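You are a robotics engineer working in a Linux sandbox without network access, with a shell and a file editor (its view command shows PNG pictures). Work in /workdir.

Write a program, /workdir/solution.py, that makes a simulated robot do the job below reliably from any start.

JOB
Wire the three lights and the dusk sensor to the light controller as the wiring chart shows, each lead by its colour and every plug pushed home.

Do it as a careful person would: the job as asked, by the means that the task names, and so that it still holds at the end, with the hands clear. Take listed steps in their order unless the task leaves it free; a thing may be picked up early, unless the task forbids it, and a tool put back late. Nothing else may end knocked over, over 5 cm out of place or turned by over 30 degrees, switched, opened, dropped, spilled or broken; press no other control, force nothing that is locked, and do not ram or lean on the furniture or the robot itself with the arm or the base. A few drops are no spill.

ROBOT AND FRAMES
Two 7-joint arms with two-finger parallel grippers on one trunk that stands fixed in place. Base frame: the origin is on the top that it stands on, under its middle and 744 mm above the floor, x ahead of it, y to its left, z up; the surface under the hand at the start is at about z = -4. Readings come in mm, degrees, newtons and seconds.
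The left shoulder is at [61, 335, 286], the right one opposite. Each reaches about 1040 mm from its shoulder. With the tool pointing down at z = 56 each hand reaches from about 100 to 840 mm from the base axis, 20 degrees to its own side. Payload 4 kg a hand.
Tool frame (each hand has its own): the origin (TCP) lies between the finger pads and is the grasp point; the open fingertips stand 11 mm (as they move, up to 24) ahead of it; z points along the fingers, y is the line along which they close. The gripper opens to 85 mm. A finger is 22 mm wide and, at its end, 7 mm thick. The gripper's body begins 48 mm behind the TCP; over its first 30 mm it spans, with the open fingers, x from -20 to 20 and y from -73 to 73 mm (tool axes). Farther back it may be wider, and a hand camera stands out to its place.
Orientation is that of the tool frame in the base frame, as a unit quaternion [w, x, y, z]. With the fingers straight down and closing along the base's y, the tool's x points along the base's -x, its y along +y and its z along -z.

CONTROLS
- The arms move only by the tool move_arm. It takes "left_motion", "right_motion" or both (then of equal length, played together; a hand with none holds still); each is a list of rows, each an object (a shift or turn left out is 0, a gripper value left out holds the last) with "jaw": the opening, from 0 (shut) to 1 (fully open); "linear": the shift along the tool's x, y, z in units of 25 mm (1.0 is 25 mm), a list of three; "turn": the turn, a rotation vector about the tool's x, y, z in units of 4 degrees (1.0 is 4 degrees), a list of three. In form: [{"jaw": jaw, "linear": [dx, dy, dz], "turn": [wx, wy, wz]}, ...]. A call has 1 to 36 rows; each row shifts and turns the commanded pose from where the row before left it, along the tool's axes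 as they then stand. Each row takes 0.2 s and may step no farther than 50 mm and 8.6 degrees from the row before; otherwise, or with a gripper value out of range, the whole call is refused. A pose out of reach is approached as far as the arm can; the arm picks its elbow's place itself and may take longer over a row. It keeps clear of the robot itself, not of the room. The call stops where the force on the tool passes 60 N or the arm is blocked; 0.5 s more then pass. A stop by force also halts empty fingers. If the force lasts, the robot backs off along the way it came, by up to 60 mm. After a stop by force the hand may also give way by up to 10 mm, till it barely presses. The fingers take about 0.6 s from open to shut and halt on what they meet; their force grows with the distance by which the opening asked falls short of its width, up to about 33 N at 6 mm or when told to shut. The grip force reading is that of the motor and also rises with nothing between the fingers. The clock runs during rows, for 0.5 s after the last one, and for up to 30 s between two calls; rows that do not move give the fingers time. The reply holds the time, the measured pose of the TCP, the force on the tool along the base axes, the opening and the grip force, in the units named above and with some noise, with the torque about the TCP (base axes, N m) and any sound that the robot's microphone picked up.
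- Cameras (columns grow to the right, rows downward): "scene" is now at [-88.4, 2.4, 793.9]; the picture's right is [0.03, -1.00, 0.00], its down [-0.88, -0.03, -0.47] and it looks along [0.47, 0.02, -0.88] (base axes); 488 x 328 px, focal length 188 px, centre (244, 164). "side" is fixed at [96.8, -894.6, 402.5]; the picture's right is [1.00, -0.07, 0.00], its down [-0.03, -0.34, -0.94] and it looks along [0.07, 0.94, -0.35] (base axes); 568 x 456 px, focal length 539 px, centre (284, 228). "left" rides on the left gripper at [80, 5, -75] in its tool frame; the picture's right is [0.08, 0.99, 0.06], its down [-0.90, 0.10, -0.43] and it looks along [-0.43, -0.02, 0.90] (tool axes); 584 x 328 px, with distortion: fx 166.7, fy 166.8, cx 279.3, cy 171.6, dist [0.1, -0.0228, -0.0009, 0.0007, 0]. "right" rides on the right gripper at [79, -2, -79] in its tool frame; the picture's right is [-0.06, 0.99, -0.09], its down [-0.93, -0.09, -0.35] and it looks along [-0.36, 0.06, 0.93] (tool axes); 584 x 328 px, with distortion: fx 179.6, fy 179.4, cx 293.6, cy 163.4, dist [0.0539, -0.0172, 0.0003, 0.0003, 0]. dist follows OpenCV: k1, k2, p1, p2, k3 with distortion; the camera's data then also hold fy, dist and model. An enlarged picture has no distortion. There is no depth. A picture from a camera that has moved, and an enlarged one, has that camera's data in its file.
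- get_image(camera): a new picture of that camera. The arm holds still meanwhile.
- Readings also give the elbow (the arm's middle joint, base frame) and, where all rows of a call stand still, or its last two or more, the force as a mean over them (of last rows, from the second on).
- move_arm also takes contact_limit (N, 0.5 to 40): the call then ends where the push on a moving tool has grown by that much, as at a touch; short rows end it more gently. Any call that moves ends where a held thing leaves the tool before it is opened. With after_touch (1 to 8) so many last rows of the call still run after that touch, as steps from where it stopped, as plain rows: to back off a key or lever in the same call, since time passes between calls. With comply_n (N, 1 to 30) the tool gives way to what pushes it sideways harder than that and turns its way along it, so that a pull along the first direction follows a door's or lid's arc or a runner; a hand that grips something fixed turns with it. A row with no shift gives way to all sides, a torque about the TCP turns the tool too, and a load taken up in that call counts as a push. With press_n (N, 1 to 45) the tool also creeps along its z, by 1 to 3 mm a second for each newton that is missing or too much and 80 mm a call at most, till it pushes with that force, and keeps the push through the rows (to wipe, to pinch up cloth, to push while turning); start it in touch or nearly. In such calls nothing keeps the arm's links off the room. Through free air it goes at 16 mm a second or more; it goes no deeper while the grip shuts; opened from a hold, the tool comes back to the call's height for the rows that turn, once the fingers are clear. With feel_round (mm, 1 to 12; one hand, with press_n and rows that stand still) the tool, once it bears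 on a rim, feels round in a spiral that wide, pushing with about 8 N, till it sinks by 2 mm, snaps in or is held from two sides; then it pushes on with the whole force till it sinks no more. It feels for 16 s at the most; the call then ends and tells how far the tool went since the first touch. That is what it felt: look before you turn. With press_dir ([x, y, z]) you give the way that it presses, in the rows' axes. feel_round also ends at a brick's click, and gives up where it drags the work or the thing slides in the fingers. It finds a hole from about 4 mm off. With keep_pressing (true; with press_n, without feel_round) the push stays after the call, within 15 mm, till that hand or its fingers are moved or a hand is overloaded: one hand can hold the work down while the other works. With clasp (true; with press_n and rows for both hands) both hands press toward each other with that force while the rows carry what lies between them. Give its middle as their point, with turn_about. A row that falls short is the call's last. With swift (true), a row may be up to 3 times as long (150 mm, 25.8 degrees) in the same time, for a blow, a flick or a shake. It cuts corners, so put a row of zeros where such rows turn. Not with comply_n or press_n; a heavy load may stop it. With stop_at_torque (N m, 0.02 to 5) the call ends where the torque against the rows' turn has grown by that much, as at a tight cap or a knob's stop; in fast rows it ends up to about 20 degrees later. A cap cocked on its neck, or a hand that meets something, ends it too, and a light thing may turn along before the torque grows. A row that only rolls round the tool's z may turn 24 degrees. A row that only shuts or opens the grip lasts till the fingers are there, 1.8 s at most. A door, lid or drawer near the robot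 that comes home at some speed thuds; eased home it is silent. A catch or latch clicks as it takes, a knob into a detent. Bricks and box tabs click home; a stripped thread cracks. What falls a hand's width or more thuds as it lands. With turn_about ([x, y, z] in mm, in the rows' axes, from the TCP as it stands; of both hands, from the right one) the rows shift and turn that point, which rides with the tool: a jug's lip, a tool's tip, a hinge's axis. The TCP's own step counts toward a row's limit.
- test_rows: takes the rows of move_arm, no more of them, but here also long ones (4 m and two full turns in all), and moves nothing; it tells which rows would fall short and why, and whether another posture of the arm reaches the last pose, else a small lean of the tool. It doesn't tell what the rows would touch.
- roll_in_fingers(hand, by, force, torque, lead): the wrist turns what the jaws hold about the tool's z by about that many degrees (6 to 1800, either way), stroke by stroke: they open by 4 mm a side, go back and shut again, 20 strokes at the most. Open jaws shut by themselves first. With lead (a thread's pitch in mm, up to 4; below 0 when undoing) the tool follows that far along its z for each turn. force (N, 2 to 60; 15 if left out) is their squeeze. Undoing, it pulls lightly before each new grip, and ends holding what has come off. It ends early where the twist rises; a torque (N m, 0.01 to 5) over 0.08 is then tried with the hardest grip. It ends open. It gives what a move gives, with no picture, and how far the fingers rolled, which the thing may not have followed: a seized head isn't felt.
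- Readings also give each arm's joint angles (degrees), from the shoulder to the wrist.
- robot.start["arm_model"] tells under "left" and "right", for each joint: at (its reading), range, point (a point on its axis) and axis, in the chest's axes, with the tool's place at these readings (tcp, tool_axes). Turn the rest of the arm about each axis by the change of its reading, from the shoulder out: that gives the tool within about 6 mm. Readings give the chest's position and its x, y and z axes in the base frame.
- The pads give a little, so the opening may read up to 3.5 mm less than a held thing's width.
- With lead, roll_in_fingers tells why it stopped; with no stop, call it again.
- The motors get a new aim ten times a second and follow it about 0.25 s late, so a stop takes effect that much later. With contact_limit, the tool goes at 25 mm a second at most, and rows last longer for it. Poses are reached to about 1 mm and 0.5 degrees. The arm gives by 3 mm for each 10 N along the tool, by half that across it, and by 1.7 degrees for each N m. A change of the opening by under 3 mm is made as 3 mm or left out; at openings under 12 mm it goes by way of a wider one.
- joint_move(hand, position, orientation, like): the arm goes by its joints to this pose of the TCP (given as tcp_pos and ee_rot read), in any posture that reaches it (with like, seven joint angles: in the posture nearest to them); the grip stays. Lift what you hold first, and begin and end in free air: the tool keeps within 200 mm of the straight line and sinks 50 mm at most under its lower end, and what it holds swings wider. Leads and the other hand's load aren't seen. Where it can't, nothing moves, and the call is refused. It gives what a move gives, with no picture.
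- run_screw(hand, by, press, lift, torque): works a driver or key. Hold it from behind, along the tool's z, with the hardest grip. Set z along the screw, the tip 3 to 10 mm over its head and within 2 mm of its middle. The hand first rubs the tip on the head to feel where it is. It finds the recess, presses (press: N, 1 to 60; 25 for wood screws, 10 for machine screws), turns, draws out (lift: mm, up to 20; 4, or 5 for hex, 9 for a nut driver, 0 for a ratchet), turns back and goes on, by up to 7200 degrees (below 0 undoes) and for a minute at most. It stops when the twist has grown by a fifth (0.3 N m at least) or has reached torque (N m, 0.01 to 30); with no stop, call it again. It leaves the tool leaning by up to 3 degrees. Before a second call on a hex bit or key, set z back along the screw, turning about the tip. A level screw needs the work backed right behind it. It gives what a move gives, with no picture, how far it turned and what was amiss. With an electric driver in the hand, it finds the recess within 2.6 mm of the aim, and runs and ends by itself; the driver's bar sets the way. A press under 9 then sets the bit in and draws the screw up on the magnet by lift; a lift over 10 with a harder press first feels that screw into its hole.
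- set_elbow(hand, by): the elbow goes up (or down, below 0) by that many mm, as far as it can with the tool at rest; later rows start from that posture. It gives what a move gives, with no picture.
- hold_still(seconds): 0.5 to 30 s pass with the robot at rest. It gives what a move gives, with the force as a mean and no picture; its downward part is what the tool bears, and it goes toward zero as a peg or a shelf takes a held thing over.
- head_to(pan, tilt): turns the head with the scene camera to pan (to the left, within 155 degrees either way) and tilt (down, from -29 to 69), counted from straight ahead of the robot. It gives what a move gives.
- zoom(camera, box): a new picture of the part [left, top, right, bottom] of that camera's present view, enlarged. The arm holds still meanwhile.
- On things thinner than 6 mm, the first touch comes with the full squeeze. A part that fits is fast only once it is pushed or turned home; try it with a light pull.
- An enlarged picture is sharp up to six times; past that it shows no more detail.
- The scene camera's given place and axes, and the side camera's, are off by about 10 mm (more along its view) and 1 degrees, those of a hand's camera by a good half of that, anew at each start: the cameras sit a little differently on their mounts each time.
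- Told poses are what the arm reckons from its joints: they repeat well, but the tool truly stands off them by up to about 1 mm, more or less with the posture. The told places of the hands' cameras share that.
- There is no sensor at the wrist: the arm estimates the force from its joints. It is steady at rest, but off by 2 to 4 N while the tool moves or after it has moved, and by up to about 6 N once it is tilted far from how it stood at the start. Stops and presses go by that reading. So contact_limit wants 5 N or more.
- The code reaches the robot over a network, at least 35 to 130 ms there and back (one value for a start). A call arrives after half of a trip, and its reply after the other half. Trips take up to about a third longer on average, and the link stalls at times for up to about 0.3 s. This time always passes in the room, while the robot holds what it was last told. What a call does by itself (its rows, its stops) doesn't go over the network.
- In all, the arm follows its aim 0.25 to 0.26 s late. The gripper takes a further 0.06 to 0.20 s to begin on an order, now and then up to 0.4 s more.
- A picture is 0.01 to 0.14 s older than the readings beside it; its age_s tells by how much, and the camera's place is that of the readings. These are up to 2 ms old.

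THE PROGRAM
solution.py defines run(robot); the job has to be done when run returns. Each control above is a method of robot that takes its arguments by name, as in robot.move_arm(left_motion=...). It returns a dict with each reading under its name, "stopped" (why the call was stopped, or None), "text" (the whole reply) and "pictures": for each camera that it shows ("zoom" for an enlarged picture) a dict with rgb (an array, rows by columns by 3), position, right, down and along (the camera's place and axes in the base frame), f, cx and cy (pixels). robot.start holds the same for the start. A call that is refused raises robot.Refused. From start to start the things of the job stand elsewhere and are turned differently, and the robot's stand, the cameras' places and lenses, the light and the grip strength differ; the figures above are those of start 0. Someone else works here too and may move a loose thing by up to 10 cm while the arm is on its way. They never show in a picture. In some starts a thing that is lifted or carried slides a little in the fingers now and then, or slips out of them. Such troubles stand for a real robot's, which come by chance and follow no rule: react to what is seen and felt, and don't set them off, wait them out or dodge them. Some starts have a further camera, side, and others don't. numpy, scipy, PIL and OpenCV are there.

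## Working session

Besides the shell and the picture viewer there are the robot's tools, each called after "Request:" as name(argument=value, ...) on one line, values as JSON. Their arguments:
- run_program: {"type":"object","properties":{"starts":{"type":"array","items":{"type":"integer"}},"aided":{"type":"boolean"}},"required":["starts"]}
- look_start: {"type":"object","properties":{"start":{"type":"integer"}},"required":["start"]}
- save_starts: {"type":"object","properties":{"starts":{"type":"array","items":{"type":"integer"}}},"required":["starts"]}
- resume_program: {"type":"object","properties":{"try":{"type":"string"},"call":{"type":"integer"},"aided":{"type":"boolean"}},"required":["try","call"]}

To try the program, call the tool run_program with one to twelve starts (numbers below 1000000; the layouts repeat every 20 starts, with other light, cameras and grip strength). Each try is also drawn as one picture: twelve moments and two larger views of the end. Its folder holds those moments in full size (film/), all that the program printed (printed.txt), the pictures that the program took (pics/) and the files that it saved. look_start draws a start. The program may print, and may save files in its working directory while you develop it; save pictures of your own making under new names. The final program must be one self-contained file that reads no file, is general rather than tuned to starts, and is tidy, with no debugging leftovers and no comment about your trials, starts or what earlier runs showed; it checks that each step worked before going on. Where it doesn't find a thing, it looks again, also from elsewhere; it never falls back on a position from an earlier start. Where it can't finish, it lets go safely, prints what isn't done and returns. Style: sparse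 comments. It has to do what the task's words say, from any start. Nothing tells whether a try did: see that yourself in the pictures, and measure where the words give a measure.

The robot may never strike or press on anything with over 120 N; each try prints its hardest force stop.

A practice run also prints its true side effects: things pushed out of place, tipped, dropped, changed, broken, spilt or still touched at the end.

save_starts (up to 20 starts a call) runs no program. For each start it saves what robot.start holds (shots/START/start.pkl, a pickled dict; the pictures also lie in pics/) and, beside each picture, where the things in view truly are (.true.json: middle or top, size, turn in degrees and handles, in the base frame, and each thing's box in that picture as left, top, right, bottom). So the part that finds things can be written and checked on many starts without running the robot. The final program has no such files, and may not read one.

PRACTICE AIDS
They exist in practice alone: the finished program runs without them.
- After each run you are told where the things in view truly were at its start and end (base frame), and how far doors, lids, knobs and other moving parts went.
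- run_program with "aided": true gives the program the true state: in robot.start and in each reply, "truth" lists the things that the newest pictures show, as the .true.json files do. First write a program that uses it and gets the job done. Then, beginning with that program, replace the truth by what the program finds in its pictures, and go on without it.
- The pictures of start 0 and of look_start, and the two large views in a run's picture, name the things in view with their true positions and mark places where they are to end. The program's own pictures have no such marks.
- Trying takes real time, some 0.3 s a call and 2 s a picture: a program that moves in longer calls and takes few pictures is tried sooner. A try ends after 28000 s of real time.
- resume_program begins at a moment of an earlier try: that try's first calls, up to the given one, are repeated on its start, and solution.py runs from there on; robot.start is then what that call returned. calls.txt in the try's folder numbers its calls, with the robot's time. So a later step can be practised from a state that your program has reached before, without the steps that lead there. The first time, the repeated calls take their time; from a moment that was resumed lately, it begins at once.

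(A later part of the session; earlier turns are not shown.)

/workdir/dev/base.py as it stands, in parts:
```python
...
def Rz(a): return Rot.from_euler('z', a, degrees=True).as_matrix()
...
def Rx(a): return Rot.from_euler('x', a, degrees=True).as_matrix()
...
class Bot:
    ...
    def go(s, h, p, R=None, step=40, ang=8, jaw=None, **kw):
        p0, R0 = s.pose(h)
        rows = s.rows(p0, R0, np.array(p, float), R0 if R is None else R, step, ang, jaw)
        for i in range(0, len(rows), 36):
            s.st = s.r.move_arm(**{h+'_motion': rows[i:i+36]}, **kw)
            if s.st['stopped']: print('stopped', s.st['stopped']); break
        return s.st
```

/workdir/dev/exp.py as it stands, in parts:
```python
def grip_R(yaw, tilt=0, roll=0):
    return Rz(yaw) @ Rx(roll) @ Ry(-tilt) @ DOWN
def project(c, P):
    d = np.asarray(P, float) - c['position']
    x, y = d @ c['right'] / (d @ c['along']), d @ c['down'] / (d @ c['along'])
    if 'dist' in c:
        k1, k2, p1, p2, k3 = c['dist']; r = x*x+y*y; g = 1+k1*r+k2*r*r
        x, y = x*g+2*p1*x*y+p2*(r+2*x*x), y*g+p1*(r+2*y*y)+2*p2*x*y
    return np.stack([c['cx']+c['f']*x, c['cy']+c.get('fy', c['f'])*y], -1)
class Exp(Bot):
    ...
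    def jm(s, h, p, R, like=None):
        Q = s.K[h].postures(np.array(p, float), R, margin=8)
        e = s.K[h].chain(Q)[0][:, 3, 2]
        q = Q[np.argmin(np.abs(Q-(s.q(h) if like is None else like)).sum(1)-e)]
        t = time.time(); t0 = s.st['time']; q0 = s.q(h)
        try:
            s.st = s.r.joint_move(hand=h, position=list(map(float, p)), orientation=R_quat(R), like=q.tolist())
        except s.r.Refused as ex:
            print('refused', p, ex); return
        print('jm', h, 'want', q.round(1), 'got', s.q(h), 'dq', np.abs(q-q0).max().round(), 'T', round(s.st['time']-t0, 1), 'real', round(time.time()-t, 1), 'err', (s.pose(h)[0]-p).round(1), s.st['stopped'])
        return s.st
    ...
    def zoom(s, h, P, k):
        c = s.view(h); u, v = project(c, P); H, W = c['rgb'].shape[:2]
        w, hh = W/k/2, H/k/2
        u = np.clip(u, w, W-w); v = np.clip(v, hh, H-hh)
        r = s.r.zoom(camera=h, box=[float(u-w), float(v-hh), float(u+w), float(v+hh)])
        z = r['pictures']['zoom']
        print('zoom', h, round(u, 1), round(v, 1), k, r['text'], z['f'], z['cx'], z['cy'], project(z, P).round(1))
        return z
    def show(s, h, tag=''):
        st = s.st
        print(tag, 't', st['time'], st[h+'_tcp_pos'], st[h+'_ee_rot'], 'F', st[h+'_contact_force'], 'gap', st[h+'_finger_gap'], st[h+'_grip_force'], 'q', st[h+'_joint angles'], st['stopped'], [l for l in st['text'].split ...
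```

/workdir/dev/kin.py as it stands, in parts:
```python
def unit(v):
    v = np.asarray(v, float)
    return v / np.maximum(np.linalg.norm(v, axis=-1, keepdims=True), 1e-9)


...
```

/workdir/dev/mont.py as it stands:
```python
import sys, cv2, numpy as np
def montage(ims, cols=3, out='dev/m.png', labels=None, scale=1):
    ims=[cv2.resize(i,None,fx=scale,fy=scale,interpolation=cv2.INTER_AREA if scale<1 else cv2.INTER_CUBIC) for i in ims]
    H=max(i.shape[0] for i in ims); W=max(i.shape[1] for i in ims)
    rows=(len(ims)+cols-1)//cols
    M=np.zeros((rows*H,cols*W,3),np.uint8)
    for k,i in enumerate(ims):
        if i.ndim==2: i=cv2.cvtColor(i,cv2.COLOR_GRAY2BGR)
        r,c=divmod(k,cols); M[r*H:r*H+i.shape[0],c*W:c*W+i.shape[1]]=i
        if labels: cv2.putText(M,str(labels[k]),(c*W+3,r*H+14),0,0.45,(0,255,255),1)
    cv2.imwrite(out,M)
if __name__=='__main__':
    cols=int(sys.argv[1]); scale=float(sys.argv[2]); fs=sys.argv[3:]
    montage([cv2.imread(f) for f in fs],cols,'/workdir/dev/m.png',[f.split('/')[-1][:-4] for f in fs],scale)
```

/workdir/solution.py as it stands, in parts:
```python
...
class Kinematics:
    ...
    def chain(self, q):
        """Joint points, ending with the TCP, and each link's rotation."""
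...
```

Request:
run_program(starts=[0], aided=true)

```text
start 0: the program ran to its end; ended at 74 s after 44 calls; force stops 0; side effects: none; picture: runs/004_start0/film.png
truly, at the start (base frame, mm): red lead middle [291.0, 100.0, -1.0]; red plug middle [318.0, 359.0, 4.0], turned -97.0 degrees; red plug middle [276.0, -163.0, 4.0], turned -86.0 degrees; blue lead middle [199.0, -138.0, 0.0]; blue plug middle [274.0, 108.0, 4.0], turned -116.0 degrees; blue plug middle [172.0, -397.0, 4.0], turned -137.0 degrees; yellow lead middle [110.0, -30.0, -1.0]; yellow plug middle [54.0, 192.0, 4.0], turned -62.0 degrees; yellow plug middle [132.0, -284.0, 4.0], turned -94.0 degrees; white lead middle [234.0, -74.0, -1.0]; white plug middle [222.0, 199.0, 4.0], turned -82.0 degrees; white plug middle [246.0, -346.0, 4.0], turned -80.0 degrees; wiring chart middle [562.0, 34.0, 122.0], turned -85.0 degrees; lamp carton middle [584.0, 478.0, 72.0], turned 26.0 degrees
truly, at the end (base frame, mm): red lead middle [291.0, 100.0, -1.0]; red plug middle [318.0, 359.0, 4.0], turned -97.0 degrees; red plug middle [276.0, -163.0, 4.0], turned -86.0 degrees; blue lead middle [199.0, -138.0, 0.0]; blue plug middle [274.0, 108.0, 4.0], turned -116.0 degrees; blue plug middle [172.0, -397.0, 4.0], turned -137.0 degrees; yellow lead middle [110.0, -30.0, -1.0]; yellow plug middle [54.0, 192.0, 4.0], turned -62.0 degrees; yellow plug middle [132.0, -284.0, 4.0], turned -94.0 degrees; white lead middle [234.0, -74.0, -1.0]; white plug middle [222.0, 199.0, 4.0], turned -82.0 degrees; white plug middle [246.0, -346.0, 4.0], turned -80.0 degrees; wiring chart middle [562.0, 34.0, 122.0], turned -85.0 degrees
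 has an f, cx and cy of its own 365.8 300.2 52.8 [290.9 166. ]
jm right want [ 78.   26.1  10.3 117.8  27.3  32.1  88.3] got [ 76.6  26.    8.3 117.8  28.8  32.5  86.6] dq 37.0 T 3.1 real 2.0 err [-0.4 -0.1  0.1] None
zoom right 286.8 195.0 2 2.02 times; it has an f, cx and cy of its own 363.1 305.0 101.6 [291.2 165.6]
jm right want [ 78.   33.2   6.2 103.2  24.6  40.4  88.6] got [ 77.   33.2   4.6 103.   25.8  40.9  87.4] dq 15.0 T 1.7 real 1.0 err [-0.3  0.6  0. ] None
zoom right 286.5 195.1 2 2.02 times; it has an f, cx and cy of its own 363.1 305.5 101.4 [291.3 165.4]
jm right want [78.  43.2  2.3 82.2 22.8 52.1 89.9] got [77.6 43.2  1.5 82.1 23.5 52.3 89.3] dq 21.0 T 2.0 real 1.2 err [-0.3  0.  -0.4] None
zoom right 286.9 195.3 2 2.02 times; it has an f, cx and cy of its own 363.1 304.8 101.0 [290.9 165. ]
jm right want [78.  55.9 -1.8 54.8 23.  67.  92.3] got [78.  56.  -1.9 54.7 23.  67.2 92.2] dq 27.0 T 2.3 real 1.4 err [-0.2  0.2 -0.5] None
zoom right 286.8 195.3 2 2.02 times; it has an f, cx and cy of its own 363.1 305.1 101.0 [290.5 165.1]
jm right want [ 54.   20.1   0.3 102.9  -0.1  56.9 126.3] got [ 52.7  20.2  -1.5 102.7   0.7  57.1 125.5] dq 48.0 T 3.2 real 2.1 err [0.3 0.4 0.4] None
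jm right want [ 42.   33.5   4.6  96.  -25.6  85.2 -27.2] got [ 41.9  33.5   4.3  96.  -25.4  85.1 -27.5] dq 153.0 T 8.6 real 5.4 err [ 0.   0.2 -0.2] None
jm right want [  90.    30.4  128.2  116.8  -23.6   83.7 -134.9] got [  86.3   33.2  128.5  116.7  -25.4   85.9 -130.9] dq 124.0 T 6.4 real 4.0 err [ 0.3 -0.2  0.5] None
jm left want [  48.     9.2  -22.1   98.7    3.6   72.8 -160.9] got [  45.8    9.4  -24.9   98.6    4.3   73.  -161.8] dq 100.0 T 5.5 real 3.5 err [0.1 0.3 0.1] None
refused [120, -100, 260] it found no way there; nothing moved
time: 70.7
left_tcp_pos: [200.4, 0.3, 300.1]
left_ee_rot: [0.001, 0.705, 0.709, 0.002]
left_contact_force: [-0.3, -1.2, -0.8]
left_torque: [0.04, 0.07, -0.16]
left_finger_gap: 85.2
left_grip_force: 0.0
left_joint angles: [45.7, 9.4, -24.8, 98.6, 4.3, 73.0, -161.8]
left_elbow: [110.0, 287.1, 700.9]
right_tcp_pos: [300.2, -330.0, 300.4]
right_ee_rot: [0.0, 0.0, 1.0, -0.001]
right_contact_force: [2.2, -0.4, -1.6]
right_torque: [-0.03, 0.27, 0.04]
right_finger_gap: 85.2
right_grip_force: 0.1
right_joint angles: [86.3, 33.3, 128.5, 116.7, -25.4, 85.9, -130.9]
right_elbow: [91.0, -97.2, 635.1]
chest position: [-0.2, -0.0, 286.0]
chest axes: [[1.0, 0.0, 0.0], [0.0, 1.0, 0.0], [0.0, 0.0, 1.0]]
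head pan, tilt: [40.0, 68.7] []
```

```bash
cd /workdir; grep -v "^left_\|^right_\|^chest" runs/004_start0/printed.txt | head -32 | cut -c1-250; ls runs/004_start0/pics/*.png | xargs -n1 basename | tr '\n' ' '; cd runs/004_start0/pics; python3 /workdir/dev/mont.py 3 1 $(ls *zoom.png | head -5) $(ls *side.png | tail -1)
```

```text
jm left want [ -60.     2.2  -28.6   96.7    1.1   81.4 -128.8] got [ -52.3    1.7  -20.4   97.1    0.5   81.1 -128.1] dq 267.0 T 14.2 real 9.1 err [ 0.3 -0.1 -0.6] None
time: 14.2
head pan, tilt: [2.0, 61.9]
jm right want [ 90.  -50.2  76.4 121.2  49.3  79.8 147.7] got [ 90.  -50.8  75.8 121.2  49.8  80.4 147.1] dq 25.0 T 1.9 real 1.4 err [ 0.2 -0.6  0. ] None
zoom side 349.5 175.6 1.3 1.30 times; it has an f, cx and cy of its own 701.2 198.8 296.1 [519.2 228. ]
 t 17.7 [330.4, -480.3, 200.2] [0.002, 0.001, 1.0, -0.002] F [0.5, 0.5, 0.2] gap 16.3 0.1 q [90.1, -50.7, 75.8, 121.2, 49.8, 80.4, 147.0] None []
zoom side 497.0 254.2 4 4.00 times; it has an f, cx and cy of its own 2157.7 -568.0 123.2 [366.9 228. ]
jm right want [ 90.  -17.5 109.  121.1  20.4  54.8 157.8] got [ 87.8 -20.5 104.  121.   24.1  56.4 153.2] dq 33.0 T 2.3 real 1.5 err [-0.3  0.1  0.1] None
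zoom side 349.5 175.6 1.3 1.30 times; it has an f, cx and cy of its own 701.2 198.8 296.1 [519.2 228. ]
jm right want [ 90.  -17.5 109.1 121.1  20.4  54.8  67.8] got [ 88.6 -19.3 106.  121.   22.6  55.7  65.1] dq 85.0 T 5.4 real 3.5 err [-0.1 -0.1  0. ] None
zoom side 349.5 175.6 1.3 1.30 times; it has an f, cx and cy of its own 701.2 198.8 296.1 [519.2 228. ]
zoom side 497.0 254.2 4 4.00 times; it has an f, cx and cy of its own 2157.7 -568.0 123.2 [366.9 228. ]
jm right want [ 90.    7.3  31.8 126.3  21.3  38.9 105.6] got [ 89.9   7.3  31.6 126.3  21.5  38.9 105.4] dq 74.0 T 4.2 real 2.8 err [-0.3  0.3 -0.4] None
jm right want [ 48.   12.2  13.8 136.8  -0.1  27.2 145.5] got [ 45.6  12.1  10.5 136.8   2.2  27.1 142.8] dq 42.0 T 2.8 real 2.1 err [0.3 0.5 0.2] None
zoom right 288.6 218.2 2 2.04 times; it has an f, cx and cy of its own 365.6 301.7 55.3 [291.4 166. ]
jm right want [ 60.   20.7   9.1 122.5   1.3  33.9 127.4] got [ 58.2  20.8   6.6 122.3   3.   34.3 125.7] dq 15.0 T 2.0 real 1.3 err [-0.2  0.  -0.4] None
zoom right 289.3 219.4 2 2.04 times; it has an f, cx and cy of its own 365.8 300.2 52.8 [290.9 166. ]
jm right want [ 78.   26.1  10.3 117.8  27.3  32.1  88.3] got [ 76.6  26.    8.3 117.8  28.8  32.5  86.6] dq 37.0 T 3.1 real 2.0 err [-0.4 -0.1  0.1] None
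zoom right 286.8 195.0 2 2.02 times; it has an f, cx and cy of its own 363.1 305.0 101.6 [291.2 165.6]
jm right want [ 78.   33.2   6.2 103.2  24.6  40.4  88.6] got [ 77.   33.2   4.6 103.   25.8  40.9  87.4] dq 15.0 T 1.7 real 1.0 err [-0.3  0.6  0. ] None
zoom right 286.5 195.1 2 2.02 times; it has an f, cx and cy of its own 363.1 305.5 101.4 [291.3 165.4]
jm right want [78.  43.2  2.3 82.2 22.8 52.1 89.9] got [77.6 43.2  1.5 82.1 23.5 52.3 89.3] dq 21.0 T 2.0 real 1.2 err [-0.3  0.  -0.4] None
zoom right 286.9 195.3 2 2.02 times; it has an f, cx and cy of its own 363.1 304.8 101.0 [290.9 165. ]
jm right want [78.  55.9 -1.8 54.8 23.  67.  92.3] got [78.  56.  -1.9 54.7 23.  67.2 92.2] dq 27.0 T 2.3 real 1.4 err [-0.2  0.2 -0.5] None
zoom right 286.8 195.3 2 2.02 times; it has an f, cx and cy of its own 363.1 305.1 101.0 [290.5 165.1]
jm right want [ 54.   20.1   0.3 102.9  -0.1  56.9 126.3] got [ 52.7  20.2  -1.5 102.7   0.7  57.1 125.5] dq 48.0 T 3.2 real 2.1 err [0.3 0.4 0.4] None
jm right want [ 42.   33.5   4.6  96.  -25.6  85.2 -27.2] got [ 41.9  33.5   4.3  96.  -25.4  85.1 -27.5] dq 153.0 T 8.6 real 5.4 err [ 0.   0.2 -0.2] None
jm right want [  90.    30.4  128.2  116.8  -23.6   83.7 -134.9] got [  86.3   33.2  128.5  116.7  -25.4   85.9 -130.9] dq 124.0 T 6.4 real 4.0 err [ 0.3 -0.2  0.5] None
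jm left want [  48.     9.2  -22.1   98.7    3.6   72.8 -160.9] got [  45.8    9.4  -24.9   98.6    4.3   73.  -161.8] dq 100.0 T 5.5 real 3.5 err [0.1 0.3 0.1] None
refused [120, -100, 260] it found no way there; nothing moved
time: 70.7
head pan, tilt: [40.0, 68.7] []
000_left.png 000_right.png 000_scene.png 000_side.png 004_zoom.png 006_zoom.png 009_zoom.png 012_zoom.png 013_zoom.png 018_right.png 019_zoom.png 021_right.png 022_zoom.png 025_right.png 026_zoom.png 028_right.png 029_zoom.png 032_right.png 033_zoom.png 035_right.png 036_zoom.png 041_right.png 047_left.png 049_left.png 050_side.png 052_left.png 053_side.png 054_scene.png 
```

View /workdir/dev/m.png

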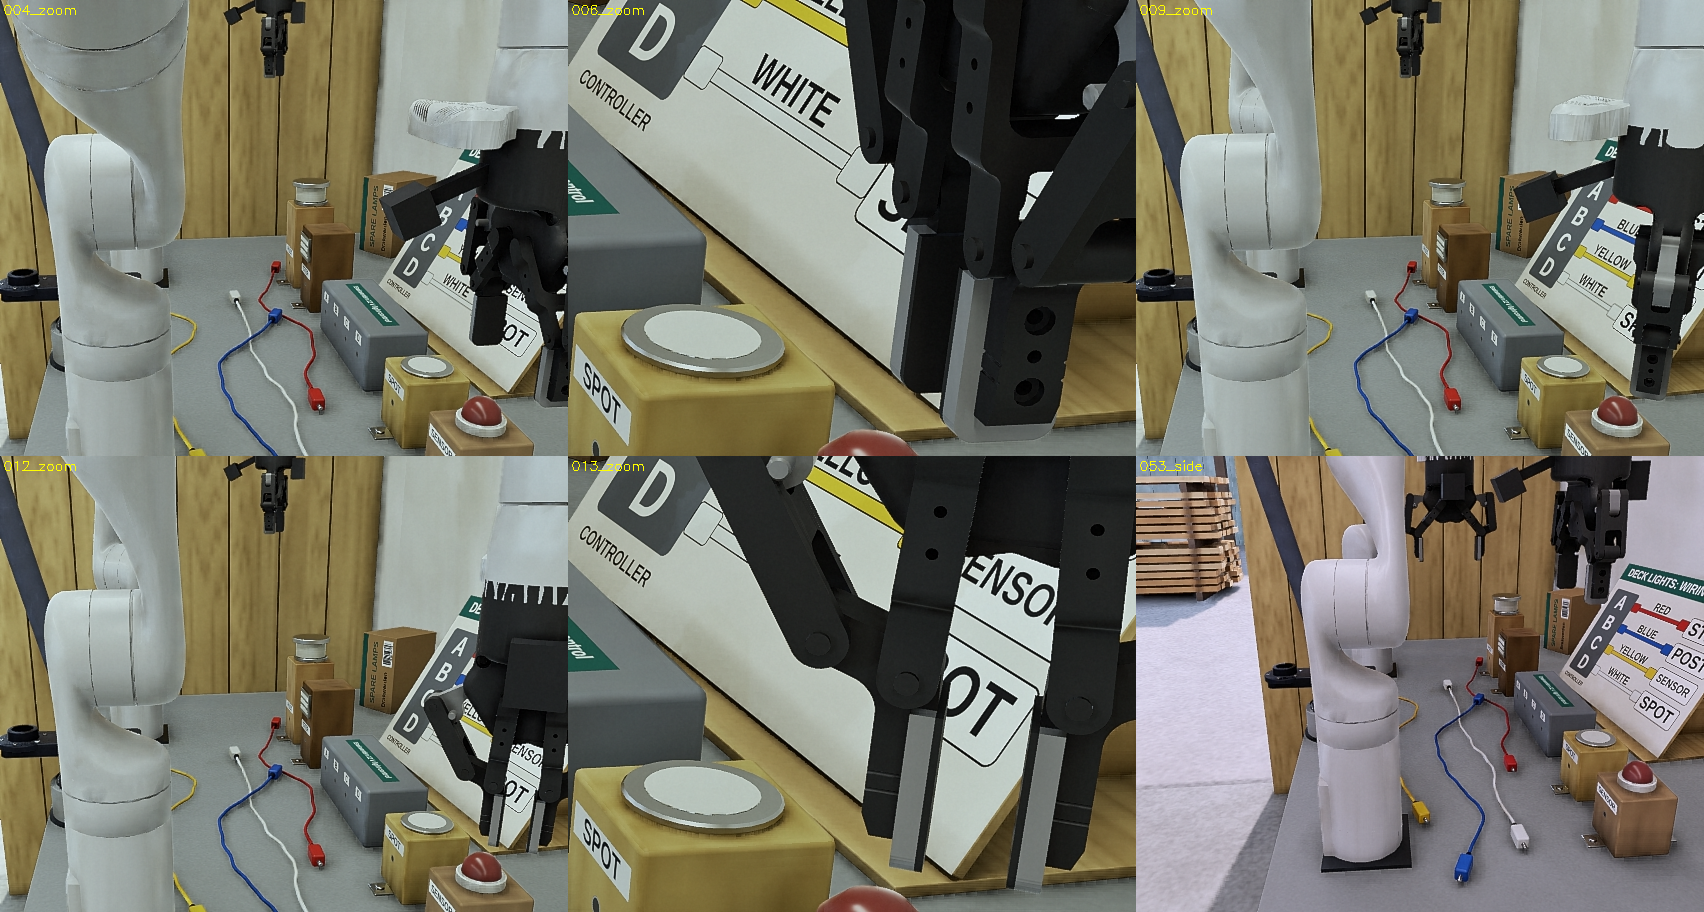

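```bash
cd /workdir/runs/004_start0/pics; python3 /workdir/dev/mont.py 3 1 018_right.png 019_zoom.png 025_right.png 026_zoom.png 032_right.png 033_zoom.png 036_zoom.png 041_right.png 047_left.png 054_scene.png
```

```text
(no output)
```

View /workdir/dev/m.png

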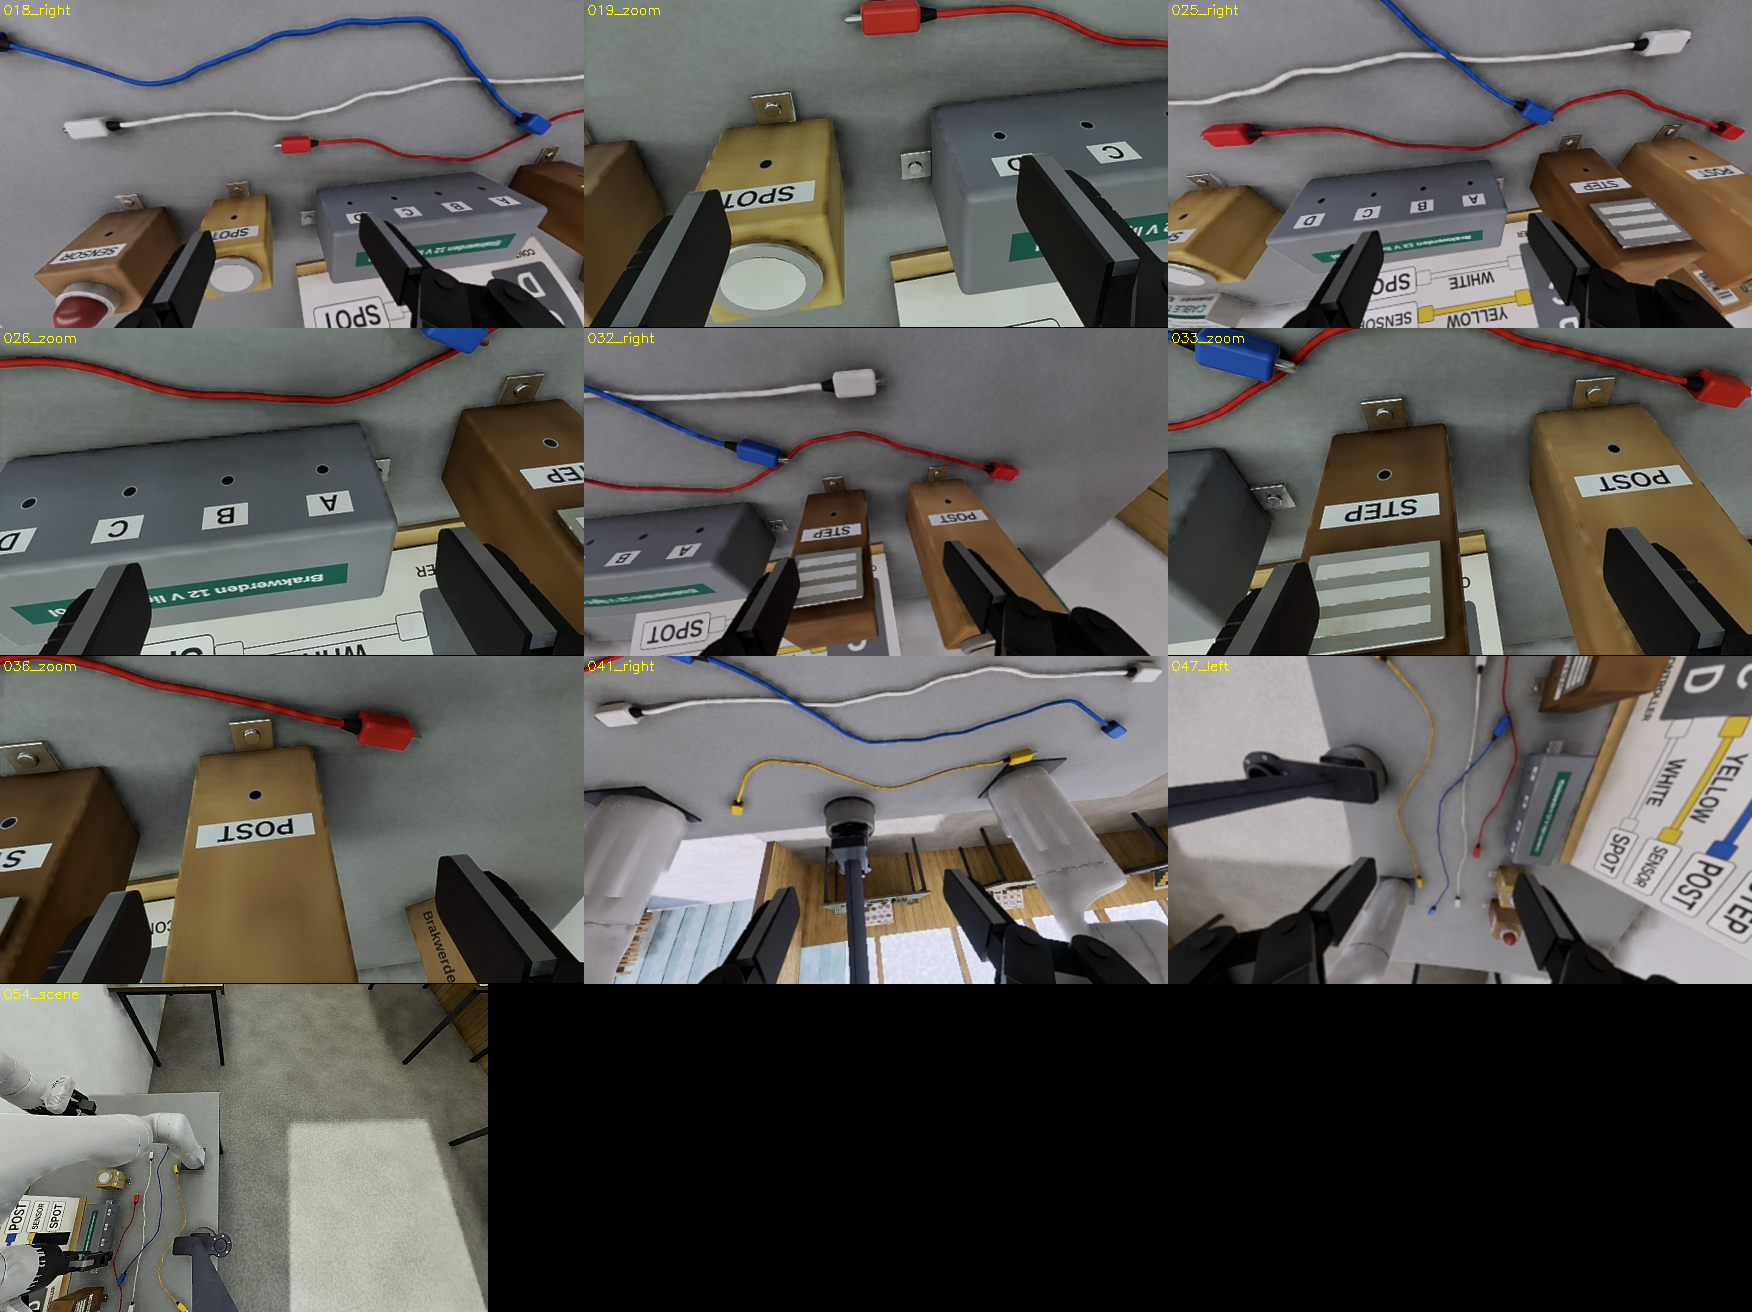

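```bash
cd /workdir; cat > dev/tools.py <<'EOF'
import json, sys, glob, os
sys.path.insert(0,'/workdir/dev')
for f in ('base','kin','exp'): exec(open(f'/workdir/dev/{f}.py').read())
from mont import montage
np.set_printoptions(precision=2,suppress=True,linewidth=200)
def load(f):
    f=f.replace('.png','').replace('.json','')
    c=json.load(open(f+'.json'))
    for k in ('position','right','down','along','dist'):
        if k in c: c[k]=np.array(c[k],float)
    c['rgb']=cv2.imread(f+'.png')[:,:,::-1].copy(); return c
def ray(c,uv):
    K=np.array([[c['f'],0,c['cx']],[0,c.get('fy',c['f']),c['cy']],[0,0,1]])
    x,y=cv2.undistortPoints(np.array([[uv]],float),K,c.get('dist'))[0,0]
    return unit(x*c['right']+y*c['down']+c['along'])
def tri(*obs):
    A=np.zeros((3,3));b=np.zeros(3);L=[]
    for c,uv in obs:
        d=ray(c,uv);M=np.eye(3)-np.outer(d,d);A+=M;b+=M@c['position'];L.append((M,c['position']))
    P=np.linalg.solve(A,b)
    return P,np.array([np.linalg.norm(M@(P-o)) for M,o in L])
def onplane(c,uv,n,d):
    r=ray(c,uv);n=np.array(n,float);return c['position']+r*(d-n@c['position'])/(n@r)
EOF
python3 -c "
exec(open('dev/tools.py').read())
L=lambda n:load('runs/004_start0/pics/'+n)
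a,b,c,d,e,f,g,h,i=[L(n) for n in '018_right 019_zoom 025_right 026_zoom 032_right 033_zoom 036_zoom 041_right 047_left'.split()]
print('post',tri((f,(1613-1168,449-328)),(g,(255,795-656)),(c,(1692-1168,158))))
print('step',tri((f,(1384-1168,474-328)),(g,(9,822-656)),(d,(550,442-328))))
print('A',tri((d,(322,469-328)),(e,(700-584,530-328)),(a,(482,189))))
print('C',tri((d,(129,491-328)),(b,(1087-584,125))))
print('D',tri((d,(29,502-328)),(b,(999-584,135))))
print('spot',tri((c,(1184-1168,216)),(b,(766-584,164))))
def rect(c,x0,y0,y1,z0=-10,z1=190,s=3):
    Y,Z=np.meshgrid(np.arange(y1,y0,-1/s),np.arange(z1,z0,-1/s))
    uv=project(c,np.stack([Y*0+x0,Y,Z],-1)).astype('f4')
    return cv2.remap(c['rgb'],uv[...,0],uv[...,1],1)[:,:,::-1].copy()
def side(c,o,ex,ez,r,s=2):
    A,B=np.meshgrid(np.arange(r[0],r[1],1/s),np.arange(r[3],r[2],-1/s))
    uv=project(c,np.array(o)+A[...,None]*ex+B[...,None]*ez).astype('f4')
    im=cv2.remap(c['rgb'],uv[...,0],uv[...,1],1)[:,:,::-1].copy()
    im=(255*(im/255)**.6).astype('u1')
    for x in range(-1000,1000,20):
        u=int((x-r[0])*s);v=int((r[3]-x)*s)
        if 0<=u<im.shape[1]: im[::3,u]=(0,255,0) if x%100 else (0,0,255)
        if 0<=v<im.shape[0]: im[v,::3]=(0,255,0) if x%100 else (0,0,255)
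    return im
z=load('runs/002_start0/pics/014_zoom');z1=load('runs/002_start0/pics/001_zoom');z3=load('runs/002_start0/pics/003_zoom')
montage([side(z,[280.7,-40.9,59.7],[1,0,0],[0,0,1],[-130,130,-50,250]),side(z3,[0,0,0],[1,0,0],[0,0,1],[-130,130,-20,280]),side(L('054_scene'),[0,0,0],[1,0,0],[0,0,1],[-130,130,-20,280]),side(z1,[400,300,0],[1,0,0],[0,0,1],[-130,130,-20,280]),side(h,[30,0,0],[0,1,0],[0,0,1],[-130,130,-20,280]),side(i,[0,0,100],[1,0,0],[0,1,0],[-130,130,-150,150])],3)
"
```

```text
post (array([324.46, 283.18,  36.27]), array([0.58, 0.32, 0.43]))
step (array([325.28, 162.21,  37.85]), array([0.4 , 0.31, 0.2 ]))
A (array([329.25,  36.37,  38.55]), array([1.06, 0.83, 1.41]))
C (array([331.61, -62.64,  38.72]), array([0.88, 0.88]))
D (array([ 332.37, -112.17,   38.8 ]), array([0.87, 0.87]))
spot (array([ 334.28, -236.73,   40.26]), array([1.3, 1.3]))
```

View /workdir/dev/m.png

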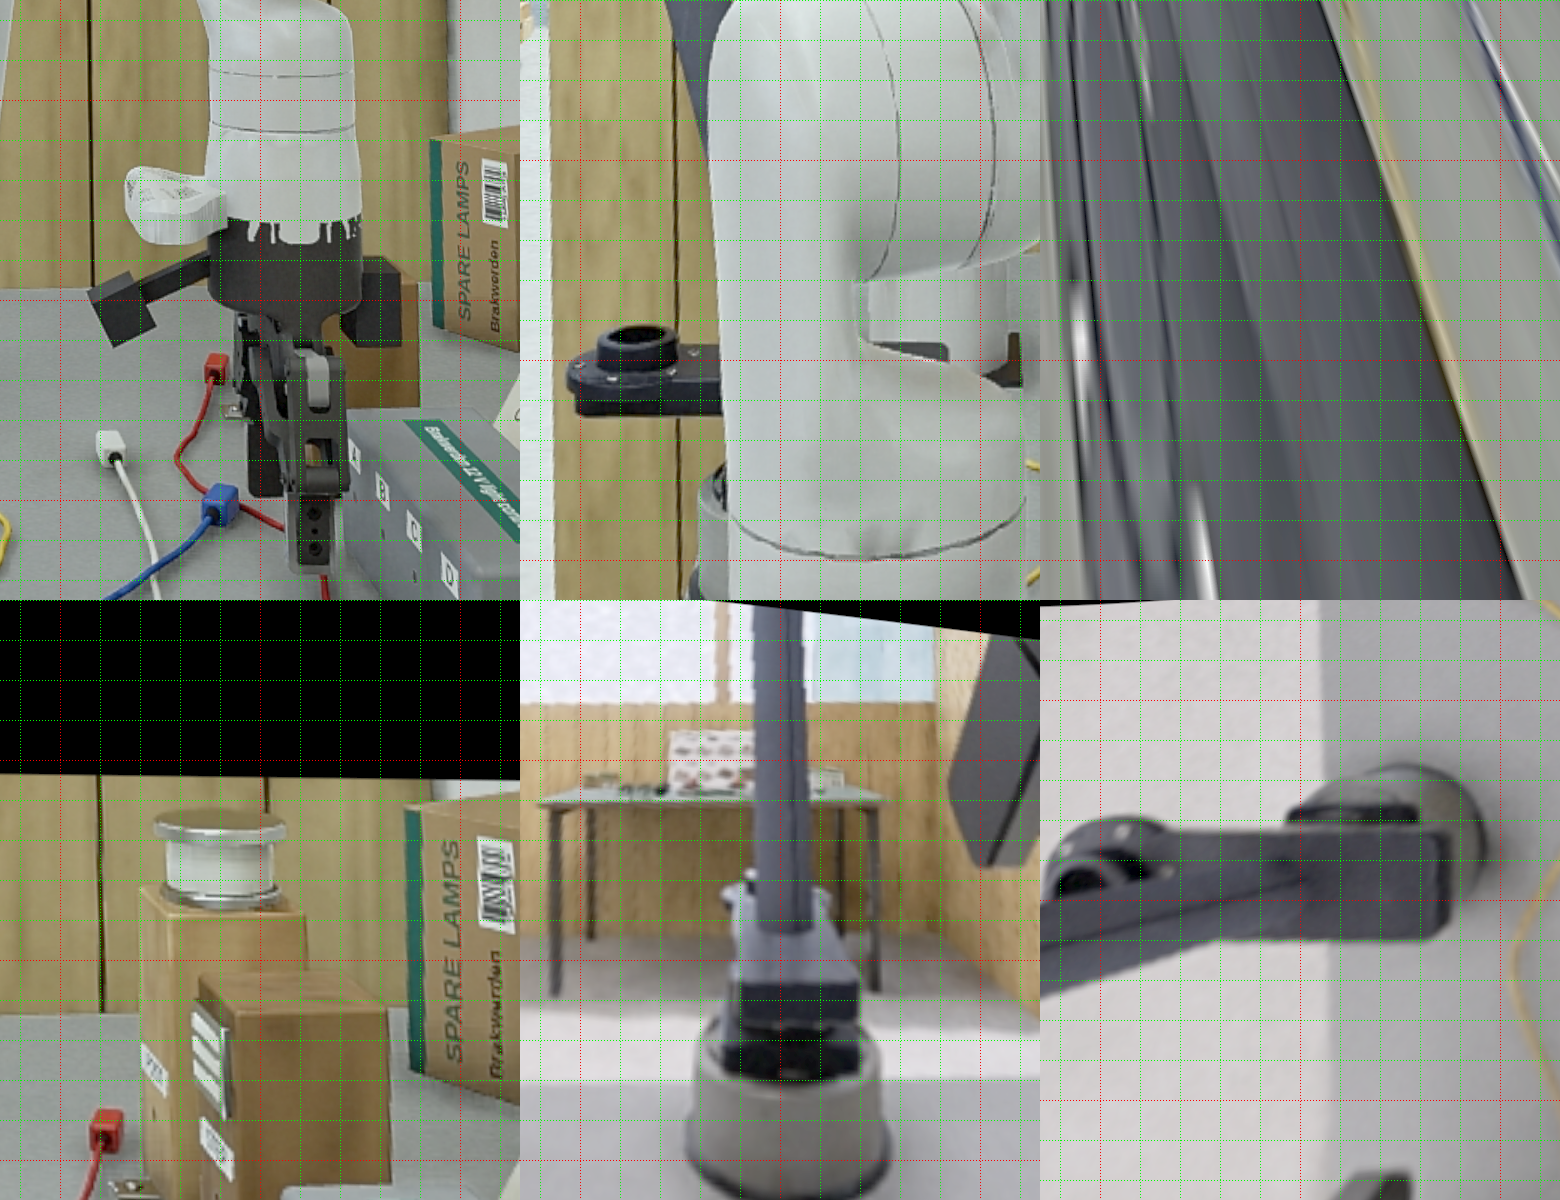

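```bash
cd /workdir; cat >> dev/exp.py <<'EOF'
from scipy.optimize import least_squares
def find_hole(c, P, n=np.array([1., 0, 0]), r=14, s=5):
    ey = np.cross([0, 0, 1], n)
    a = np.arange(-r*s, r*s+1)/s
    A, B = np.meshgrid(a, a)
    X = np.array(P)+A[..., None]*ey+B[..., None]*np.array([0, 0, 1.])
    uv = project(c, X).astype('f4')
    g = cv2.remap(c['rgb'], uv[..., 0], uv[..., 1], 1, borderMode=cv2.BORDER_REPLICATE).max(2).astype('f4')
    d = cv2.GaussianBlur(g, (0, 0), 3*s)-cv2.GaussianBlur(g, (0, 0), 1.2*s)
    i, j = np.unravel_index(d.argmax(), d.shape)
    rr = np.hypot(A-A[i, j], B-B[i, j])
    lo, hi = np.median(g[rr < 1.2]), np.median(g[(rr > 3.8) & (rr < 5)])
    m = (g < (lo+hi)/2) & (rr < 4.5)
    return project(c, X[m].mean(0)), 2*np.sqrt(m.sum()/np.pi)/s, lo, hi
def calib(obs, P0, cam):
    M = np.array([cam['right'], cam['down'], cam['along']])
    def res(x):
        out = []
        for c, k, uv in obs:
            A = np.array([c['right'], c['down'], c['along']])
            d = Rot.from_rotvec(np.radians(x[3:6])).as_matrix() @ (A @ (x[6+3*k:9+3*k]-c['position'])-x[:3])
            out += list((d[:2]/d[2]-(uv-[c['cx'], c['cy']])/c['f'])*d[2])
        return np.r_[np.array(out)/0.3, x[:3]/5, x[3:6]/0.6]
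    r = least_squares(res, np.r_[np.zeros(6), np.ravel(P0)])
    print('calib', r.x[:6], 'sd', np.sqrt(np.diag(np.linalg.inv(r.jac.T@r.jac)))[:9], '\n', r.x[6:].reshape(-1, 3), '\nres', r.fun[:-6]*.3)
    return r.x
EOF
cat dev/base.py dev/kin.py dev/exp.py > solution.py; cat >> solution.py <<'EOF'
def run(robot):
    np.set_printoptions(precision=2,suppress=True,linewidth=200)
    b = Exp(robot)
    b.jm('left',[330,400,350],grip_R(60))
    b.jm('right',[300,-80,200],grip_R(0,20))
    P=np.array([[329.3,36.4,38.5],[330.4,-13,38.6],[331.6,-62.6,38.7]])
    obs=[]
    for yaw,tilt,roll,d,h in [(0,20,0,40,40),(0,20,0,60,110),(-40,25,0,55,50),(-20,25,30,50,60),(20,25,-25,50,60),(40,25,0,55,50),(0,45,0,50,40),(0,0,0,45,70)]:
        R=grip_R(yaw,tilt,roll)
        if b.jm('right',P[1]+Rz(yaw)@Rx(roll)@[-d,0,h],R) is None: continue
        for k in range(3):
            c=b.zoom('right',P[k],4)
            uv,dia,lo,hi=find_hole(c,P[k]); print('hole',k,uv,dia,lo,hi)
            if 3.5<dia<6 and lo<.6*hi: obs.append((c,k,uv))
    x=calib(obs,P,b.cam['right'])
    R=grip_R(-90,25)
    tip=np.array([276,-163,2.2]); p=tip-23.5*R[:,2]
    b.go('right',[280,-40,140])
    b.jm('right',p+[0,0,100],R)
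    b.go('right',p+[0,0,30],R,jaw=0.4); b.show('right')
    b.zoom('right',tip,3)
    b.go('right',p,R,step=10); b.show('right')
    b.zoom('right',tip,3)
    b.st=robot.move_arm(right_motion=[{'jaw':0}]); b.show('right')
    b.zoom('right',tip,3)
    b.zoom('side',tip,6)
    b.go('right',p+[0,0,50],R,step=20); b.show('right')
    b.zoom('right',tip+[0,0,50],3)
    b.zoom('side',tip+[0,0,50],6)
EOF
```

```text
(no output)
```

Request:
run_program(starts=[0], aided=true)

```text
start 0: the program crashed; ended at 13 s after 14 calls; force stops 0; side effects: none; picture: runs/005_start0/film.png
truly, at the start (base frame, mm): red lead middle [291.0, 100.0, -1.0]; red plug middle [318.0, 359.0, 4.0], turned -97.0 degrees; red plug middle [276.0, -163.0, 4.0], turned -86.0 degrees; blue lead middle [199.0, -138.0, 0.0]; blue plug middle [274.0, 108.0, 4.0], turned -116.0 degrees; blue plug middle [172.0, -397.0, 4.0], turned -137.0 degrees; yellow lead middle [110.0, -30.0, -1.0]; yellow plug middle [54.0, 192.0, 4.0], turned -62.0 degrees; yellow plug middle [132.0, -284.0, 4.0], turned -94.0 degrees; white lead middle [234.0, -74.0, -1.0]; white plug middle [222.0, 199.0, 4.0], turned -82.0 degrees; white plug middle [246.0, -346.0, 4.0], turned -80.0 degrees; wiring chart middle [562.0, 34.0, 122.0], turned -85.0 degrees; lamp carton middle [584.0, 478.0, 72.0], turned 26.0 degrees
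truly, at the end (base frame, mm): red lead middle [291.0, 100.0, -1.0]; red plug middle [318.0, 359.0, 4.0], turned -97.0 degrees; red plug middle [276.0, -163.0, 4.0], turned -86.0 degrees; blue lead middle [199.0, -138.0, 0.0]; blue plug middle [274.0, 108.0, 4.0], turned -116.0 degrees; blue plug middle [172.0, -397.0, 4.0], turned -137.0 degrees; yellow lead middle [110.0, -30.0, -1.0]; yellow plug middle [54.0, 192.0, 4.0], turned -62.0 degrees; yellow plug middle [132.0, -284.0, 4.0], turned -94.0 degrees; white lead middle [234.0, -74.0, -1.0]; white plug middle [222.0, 199.0, 4.0], turned -82.0 degrees; white plug middle [246.0, -346.0, 4.0], turned -80.0 degrees; wiring chart middle [562.0, 34.0, 122.0], turned -85.0 degrees; lamp carton middle [584.0, 478.0, 72.0], turned 26.0 degrees
1 [292.98 161.23] 6.105772176379132 19.0 96.0
zoom right 233.1 228.2 4 4.04 times; it has an f, cx and cy of its own 725.7 530.1 -93.9 [286.6 164.1]
hole 2 [288.88 160.87] 6.076507779746498 25.0 118.0
jm right want [ 96.   20.3  31.2 123.   15.   32.4 100.6] got [ 97.2  20.4  32.9 123.   13.8  32.3 102.2] dq 15.0 T 1.9 real 1.1 err [ 0.3 -0.4  0.3] None
zoom right 324.4 174.9 4 4.01 times; it has an f, cx and cy of its own 720.5 171.6 117.8 [293.8 164.9]
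hole 0 [294.56 160.08] 5.970821321441846 18.0 104.0
zoom right 285.5 179.1 4 4.00 times; it has an f, cx and cy of its own 718.7 323.7 101.1 [289.5 165. ]
hole 1 [290.45 161.38] 5.962285475302717 13.0 91.0
zoom right 245.4 183.5 4 4.01 times; it has an f, cx and cy of its own 720.5 480.4 83.7 [286.4 165.6]
hole 2 [286.15 161.8 ] 5.945177016864016 23.0 117.0
jm right want [ 96.   41.8  34.5 104.4   2.2  47.1  71. ] got [ 95.6  41.5  33.8 104.6   3.1  46.9  70.3] dq 31.0 T 2.8 real 1.6 err [ 0.1 -0.2 -0.2] None
zoom right 330.1 189.7 4 4.02 times; it has an f, cx and cy of its own 721.3 148.9 58.9 [294.5 163.9]
hole 0 [313.12 146.57] 6.105772176379132 17.0 93.0
zoom right 288.5 213.0 4 4.03 times; it has an f, cx and cy of its own 724.4 312.0 -34.3 [291.6 164.5]
hole 1 [303.82 150.91] 6.0555180528483845 17.0 93.0
zoom right 255.4 231.8 4 4.06 times; it has an f, cx and cy of its own 729.0 443.1 -109.2 [289.7 165.6]
hole 2 [298.06 154.17] 5.962285475302717 21.0 109.0
Traceback (most recent call last):
  File "solution.py", line 194, in run
    if b.jm('right',P[1]+Rz(yaw)@Rx(roll)@[-d,0,h],R) is None: continue
       ~~~~^^^^^^^^^^^^^^^^^^^^^^^^^^^^^^^^^^^^^^^^^^
  File "solution.py", line 135, in jm
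    q = Q[np.argmin(np.abs(Q-(s.q(h) if like is None else like)).sum(1)-e)]
          ~~~~~~~~~^^^^^^^^^^^^^^^^^^^^^^^^^^^^^^^^^^^^^^^^^^^^^^^^^^^^^^^
ValueError: attempt to get argmin of an empty sequence
```

```bash
cd /workdir; python3 - <<'EOF'
for f in ('dev/exp.py','solution.py'):
    s=open(f).read()
    s=s.replace("        e = s.K[h].chain(Q)","        if not len(Q): print('no ik', p); return\n        e = s.K[h].chain(Q)")
    s=s.replace("        print('zoom', h,","        if 0: print('zoom', h,")
    s=s.replace("3.5<dia<6 ","5<dia<7 ")
    open(f,'w').write(s)
EOF
```

```text
(no output)
```

Request:
run_program(starts=[0], aided=true)

```text
start 0: the program ran to its end; ended at 42 s after 38 calls; force stops 0; side effects: dl red lead b is still touched; picture: runs/006_start0/film.png
truly, at the start (base frame, mm): red lead middle [291.0, 100.0, -1.0]; red plug middle [318.0, 359.0, 4.0], turned -97.0 degrees; red plug middle [276.0, -163.0, 4.0], turned -86.0 degrees; blue lead middle [199.0, -138.0, 0.0]; blue plug middle [274.0, 108.0, 4.0], turned -116.0 degrees; blue plug middle [172.0, -397.0, 4.0], turned -137.0 degrees; yellow lead middle [110.0, -30.0, -1.0]; yellow plug middle [54.0, 192.0, 4.0], turned -62.0 degrees; yellow plug middle [132.0, -284.0, 4.0], turned -94.0 degrees; white lead middle [234.0, -74.0, -1.0]; white plug middle [222.0, 199.0, 4.0], turned -82.0 degrees; white plug middle [246.0, -346.0, 4.0], turned -80.0 degrees; wiring chart middle [562.0, 34.0, 122.0], turned -85.0 degrees; lamp carton middle [584.0, 478.0, 72.0], turned 26.0 degrees
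truly, at the end (base frame, mm): red lead middle [289.0, 98.0, 10.0]; red plug middle [318.0, 360.0, 4.0], turned -114.0 degrees; red plug middle [276.0, -162.0, 54.0], turned -97.0 degrees; blue lead middle [199.0, -138.0, 0.0]; blue plug middle [274.0, 108.0, 4.0], turned -115.0 degrees; blue plug middle [172.0, -397.0, 4.0], turned -137.0 degrees; yellow lead middle [110.0, -30.0, -1.0]; yellow plug middle [54.0, 192.0, 4.0], turned -62.0 degrees; yellow plug middle [132.0, -284.0, 4.0], turned -94.0 degrees; white lead middle [234.0, -74.0, -1.0]; white plug middle [222.0, 199.0, 4.0], turned -82.0 degrees; white plug middle [246.0, -346.0, 4.0], turned -80.0 degrees; wiring chart middle [562.0, 34.0, 122.0], turned -85.0 degrees; lamp carton middle [584.0, 478.0, 72.0], turned 26.0 degrees
43754555 14.0 92.0
hole 2 [289.16 161.66] 5.945177016864016 24.0 117.0
jm right want [ 90.   39.9  24.9 104.2  10.7  47.7  63. ] got [ 89.   39.6  23.3 104.2  12.   48.   61.7] dq 38.0 T 3.2 real 1.8 err [-0.3 -0.1 -0.2] None
hole 0 [312.65 146.79] 6.11410770541576 17.0 93.0
hole 1 [303.12 151.57] 6.009082582948017 17.0 93.0
hole 2 [296.86 154.45] 5.970821321441846 21.0 109.0
no ik [273.15 -24.09  90.56]
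jm right want [ 90.   36.3  10.7 116.5  41.2  44.3  90.6] got [ 90.8  36.4  11.8 116.5  40.4  44.1  91.3] dq 29.0 T 2.8 real 1.6 err [-0.1 -0.3 -0.3] None
hole 0 [296.84 166.28] 6.0555180528483845 17.0 94.0
hole 1 [292.79 165.26] 6.051311370817343 17.0 94.0
hole 2 [288.03 164.31] 6.026009609670966 22.0 109.0
no ik [288.27 -48.35  88.6 ]
jm right want [ 96.   40.1   8.8 131.7  80.5  40.   13.3] got [ 96.4  40.2   9.1 131.8  80.6  40.   13.2] dq 78.0 T 5.1 real 3.0 err [ 0.1  0.3 -0.1] None
hole 0 [299.69 148.33] 6.139046385568431 19.0 93.0
hole 1 [294.76 148.28] 6.151477811837497 19.0 96.0
hole 2 [289.66 147.19] 6.11410770541576 24.0 112.0
jm right want [ 60.   26.8   7.6 114.   -5.4  39.5 130.9] got [ 62.4  26.8  10.7 114.2  -7.2  39.5 132.6] dq 118.0 T 7.2 real 4.4 err [ 0.4  0.1 -0.1] None
hole 0 [299.99 170.85] 5.992107739479622 17.0 94.0
hole 1 [295.15 172.3 ] 5.962285475302717 14.0 94.0
hole 2 [291.13 173.06] 5.889231290973877 22.0 104.0
calib [-0.17  1.19  7.04  0.09 -0.71 -0.12] sd [0.7  1.05 0.82 0.23 0.18 0.24 0.39 0.42 0.53] 
 [[334.21  39.78  34.26]
 [335.42  -9.84  34.21]
 [336.44 -59.5   34.1 ]] 
res [ 0.25  0.23 -0.17 -0.02  0.12  0.15  0.19  0.13  0.09  0.09 -0.06  0.06 -0.1   0.1  -0.07  0.02 -0.01 -0.06 -0.04 -0.11  0.01  0.09 -0.07 -0.   -0.05 -0.25  0.03 -0.11 -0.05 -0.05 -0.17 -0.11  0.05
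 -0.03  0.04 -0.13]
jm right want [ 66.   27.6  15.2 117.5  10.1  55.9  31.6] got [ 64.6  27.6  13.5 117.4  10.8  56.2  31. ] dq 101.0 T 5.9 real 3.8 err [ 0.3 -0.1 -0.4] None
 t 37.2 [276.0, -153.5, 54.4] [0.154, 0.691, 0.69, -0.152] F [1.1, -2.2, -0.4] gap 33.6 0.1 q [63.7, 36.8, 12.4, 120.4, 10.9, 44.0, 28.3] None []
 t 38.8 [276.1, -152.8, 22.4] [0.153, 0.691, 0.69, -0.153] F [1.3, -0.6, -0.4] gap 33.6 0.0 q [63.4, 41.6, 12.0, 120.8, 10.9, 39.0, 27.3] None []
 t 40.1 [276.1, -152.8, 22.7] [0.154, 0.691, 0.69, -0.152] F [1.4, -0.4, -0.1] gap 15.1 33.2 q [63.4, 41.5, 12.0, 120.8, 10.9, 39.0, 27.3] None []
 t 41.6 [275.6, -152.2, 73.2] [0.154, 0.691, 0.69, -0.152] F [1.0, -1.6, -0.5] gap 15.1 32.5 q [63.4, 34.1, 11.8, 119.7, 11.4, 47.5, 28.3] None []
```

```bash
cd /workdir/runs/006_start0/pics; python3 /workdir/dev/mont.py 3 1 $(ls *zoom.png | tail -6); tail -3 ../calls.txt
```

```text
36 41.6 s move_arm
37 41.8 s zoom
38 41.9 s zoom
```

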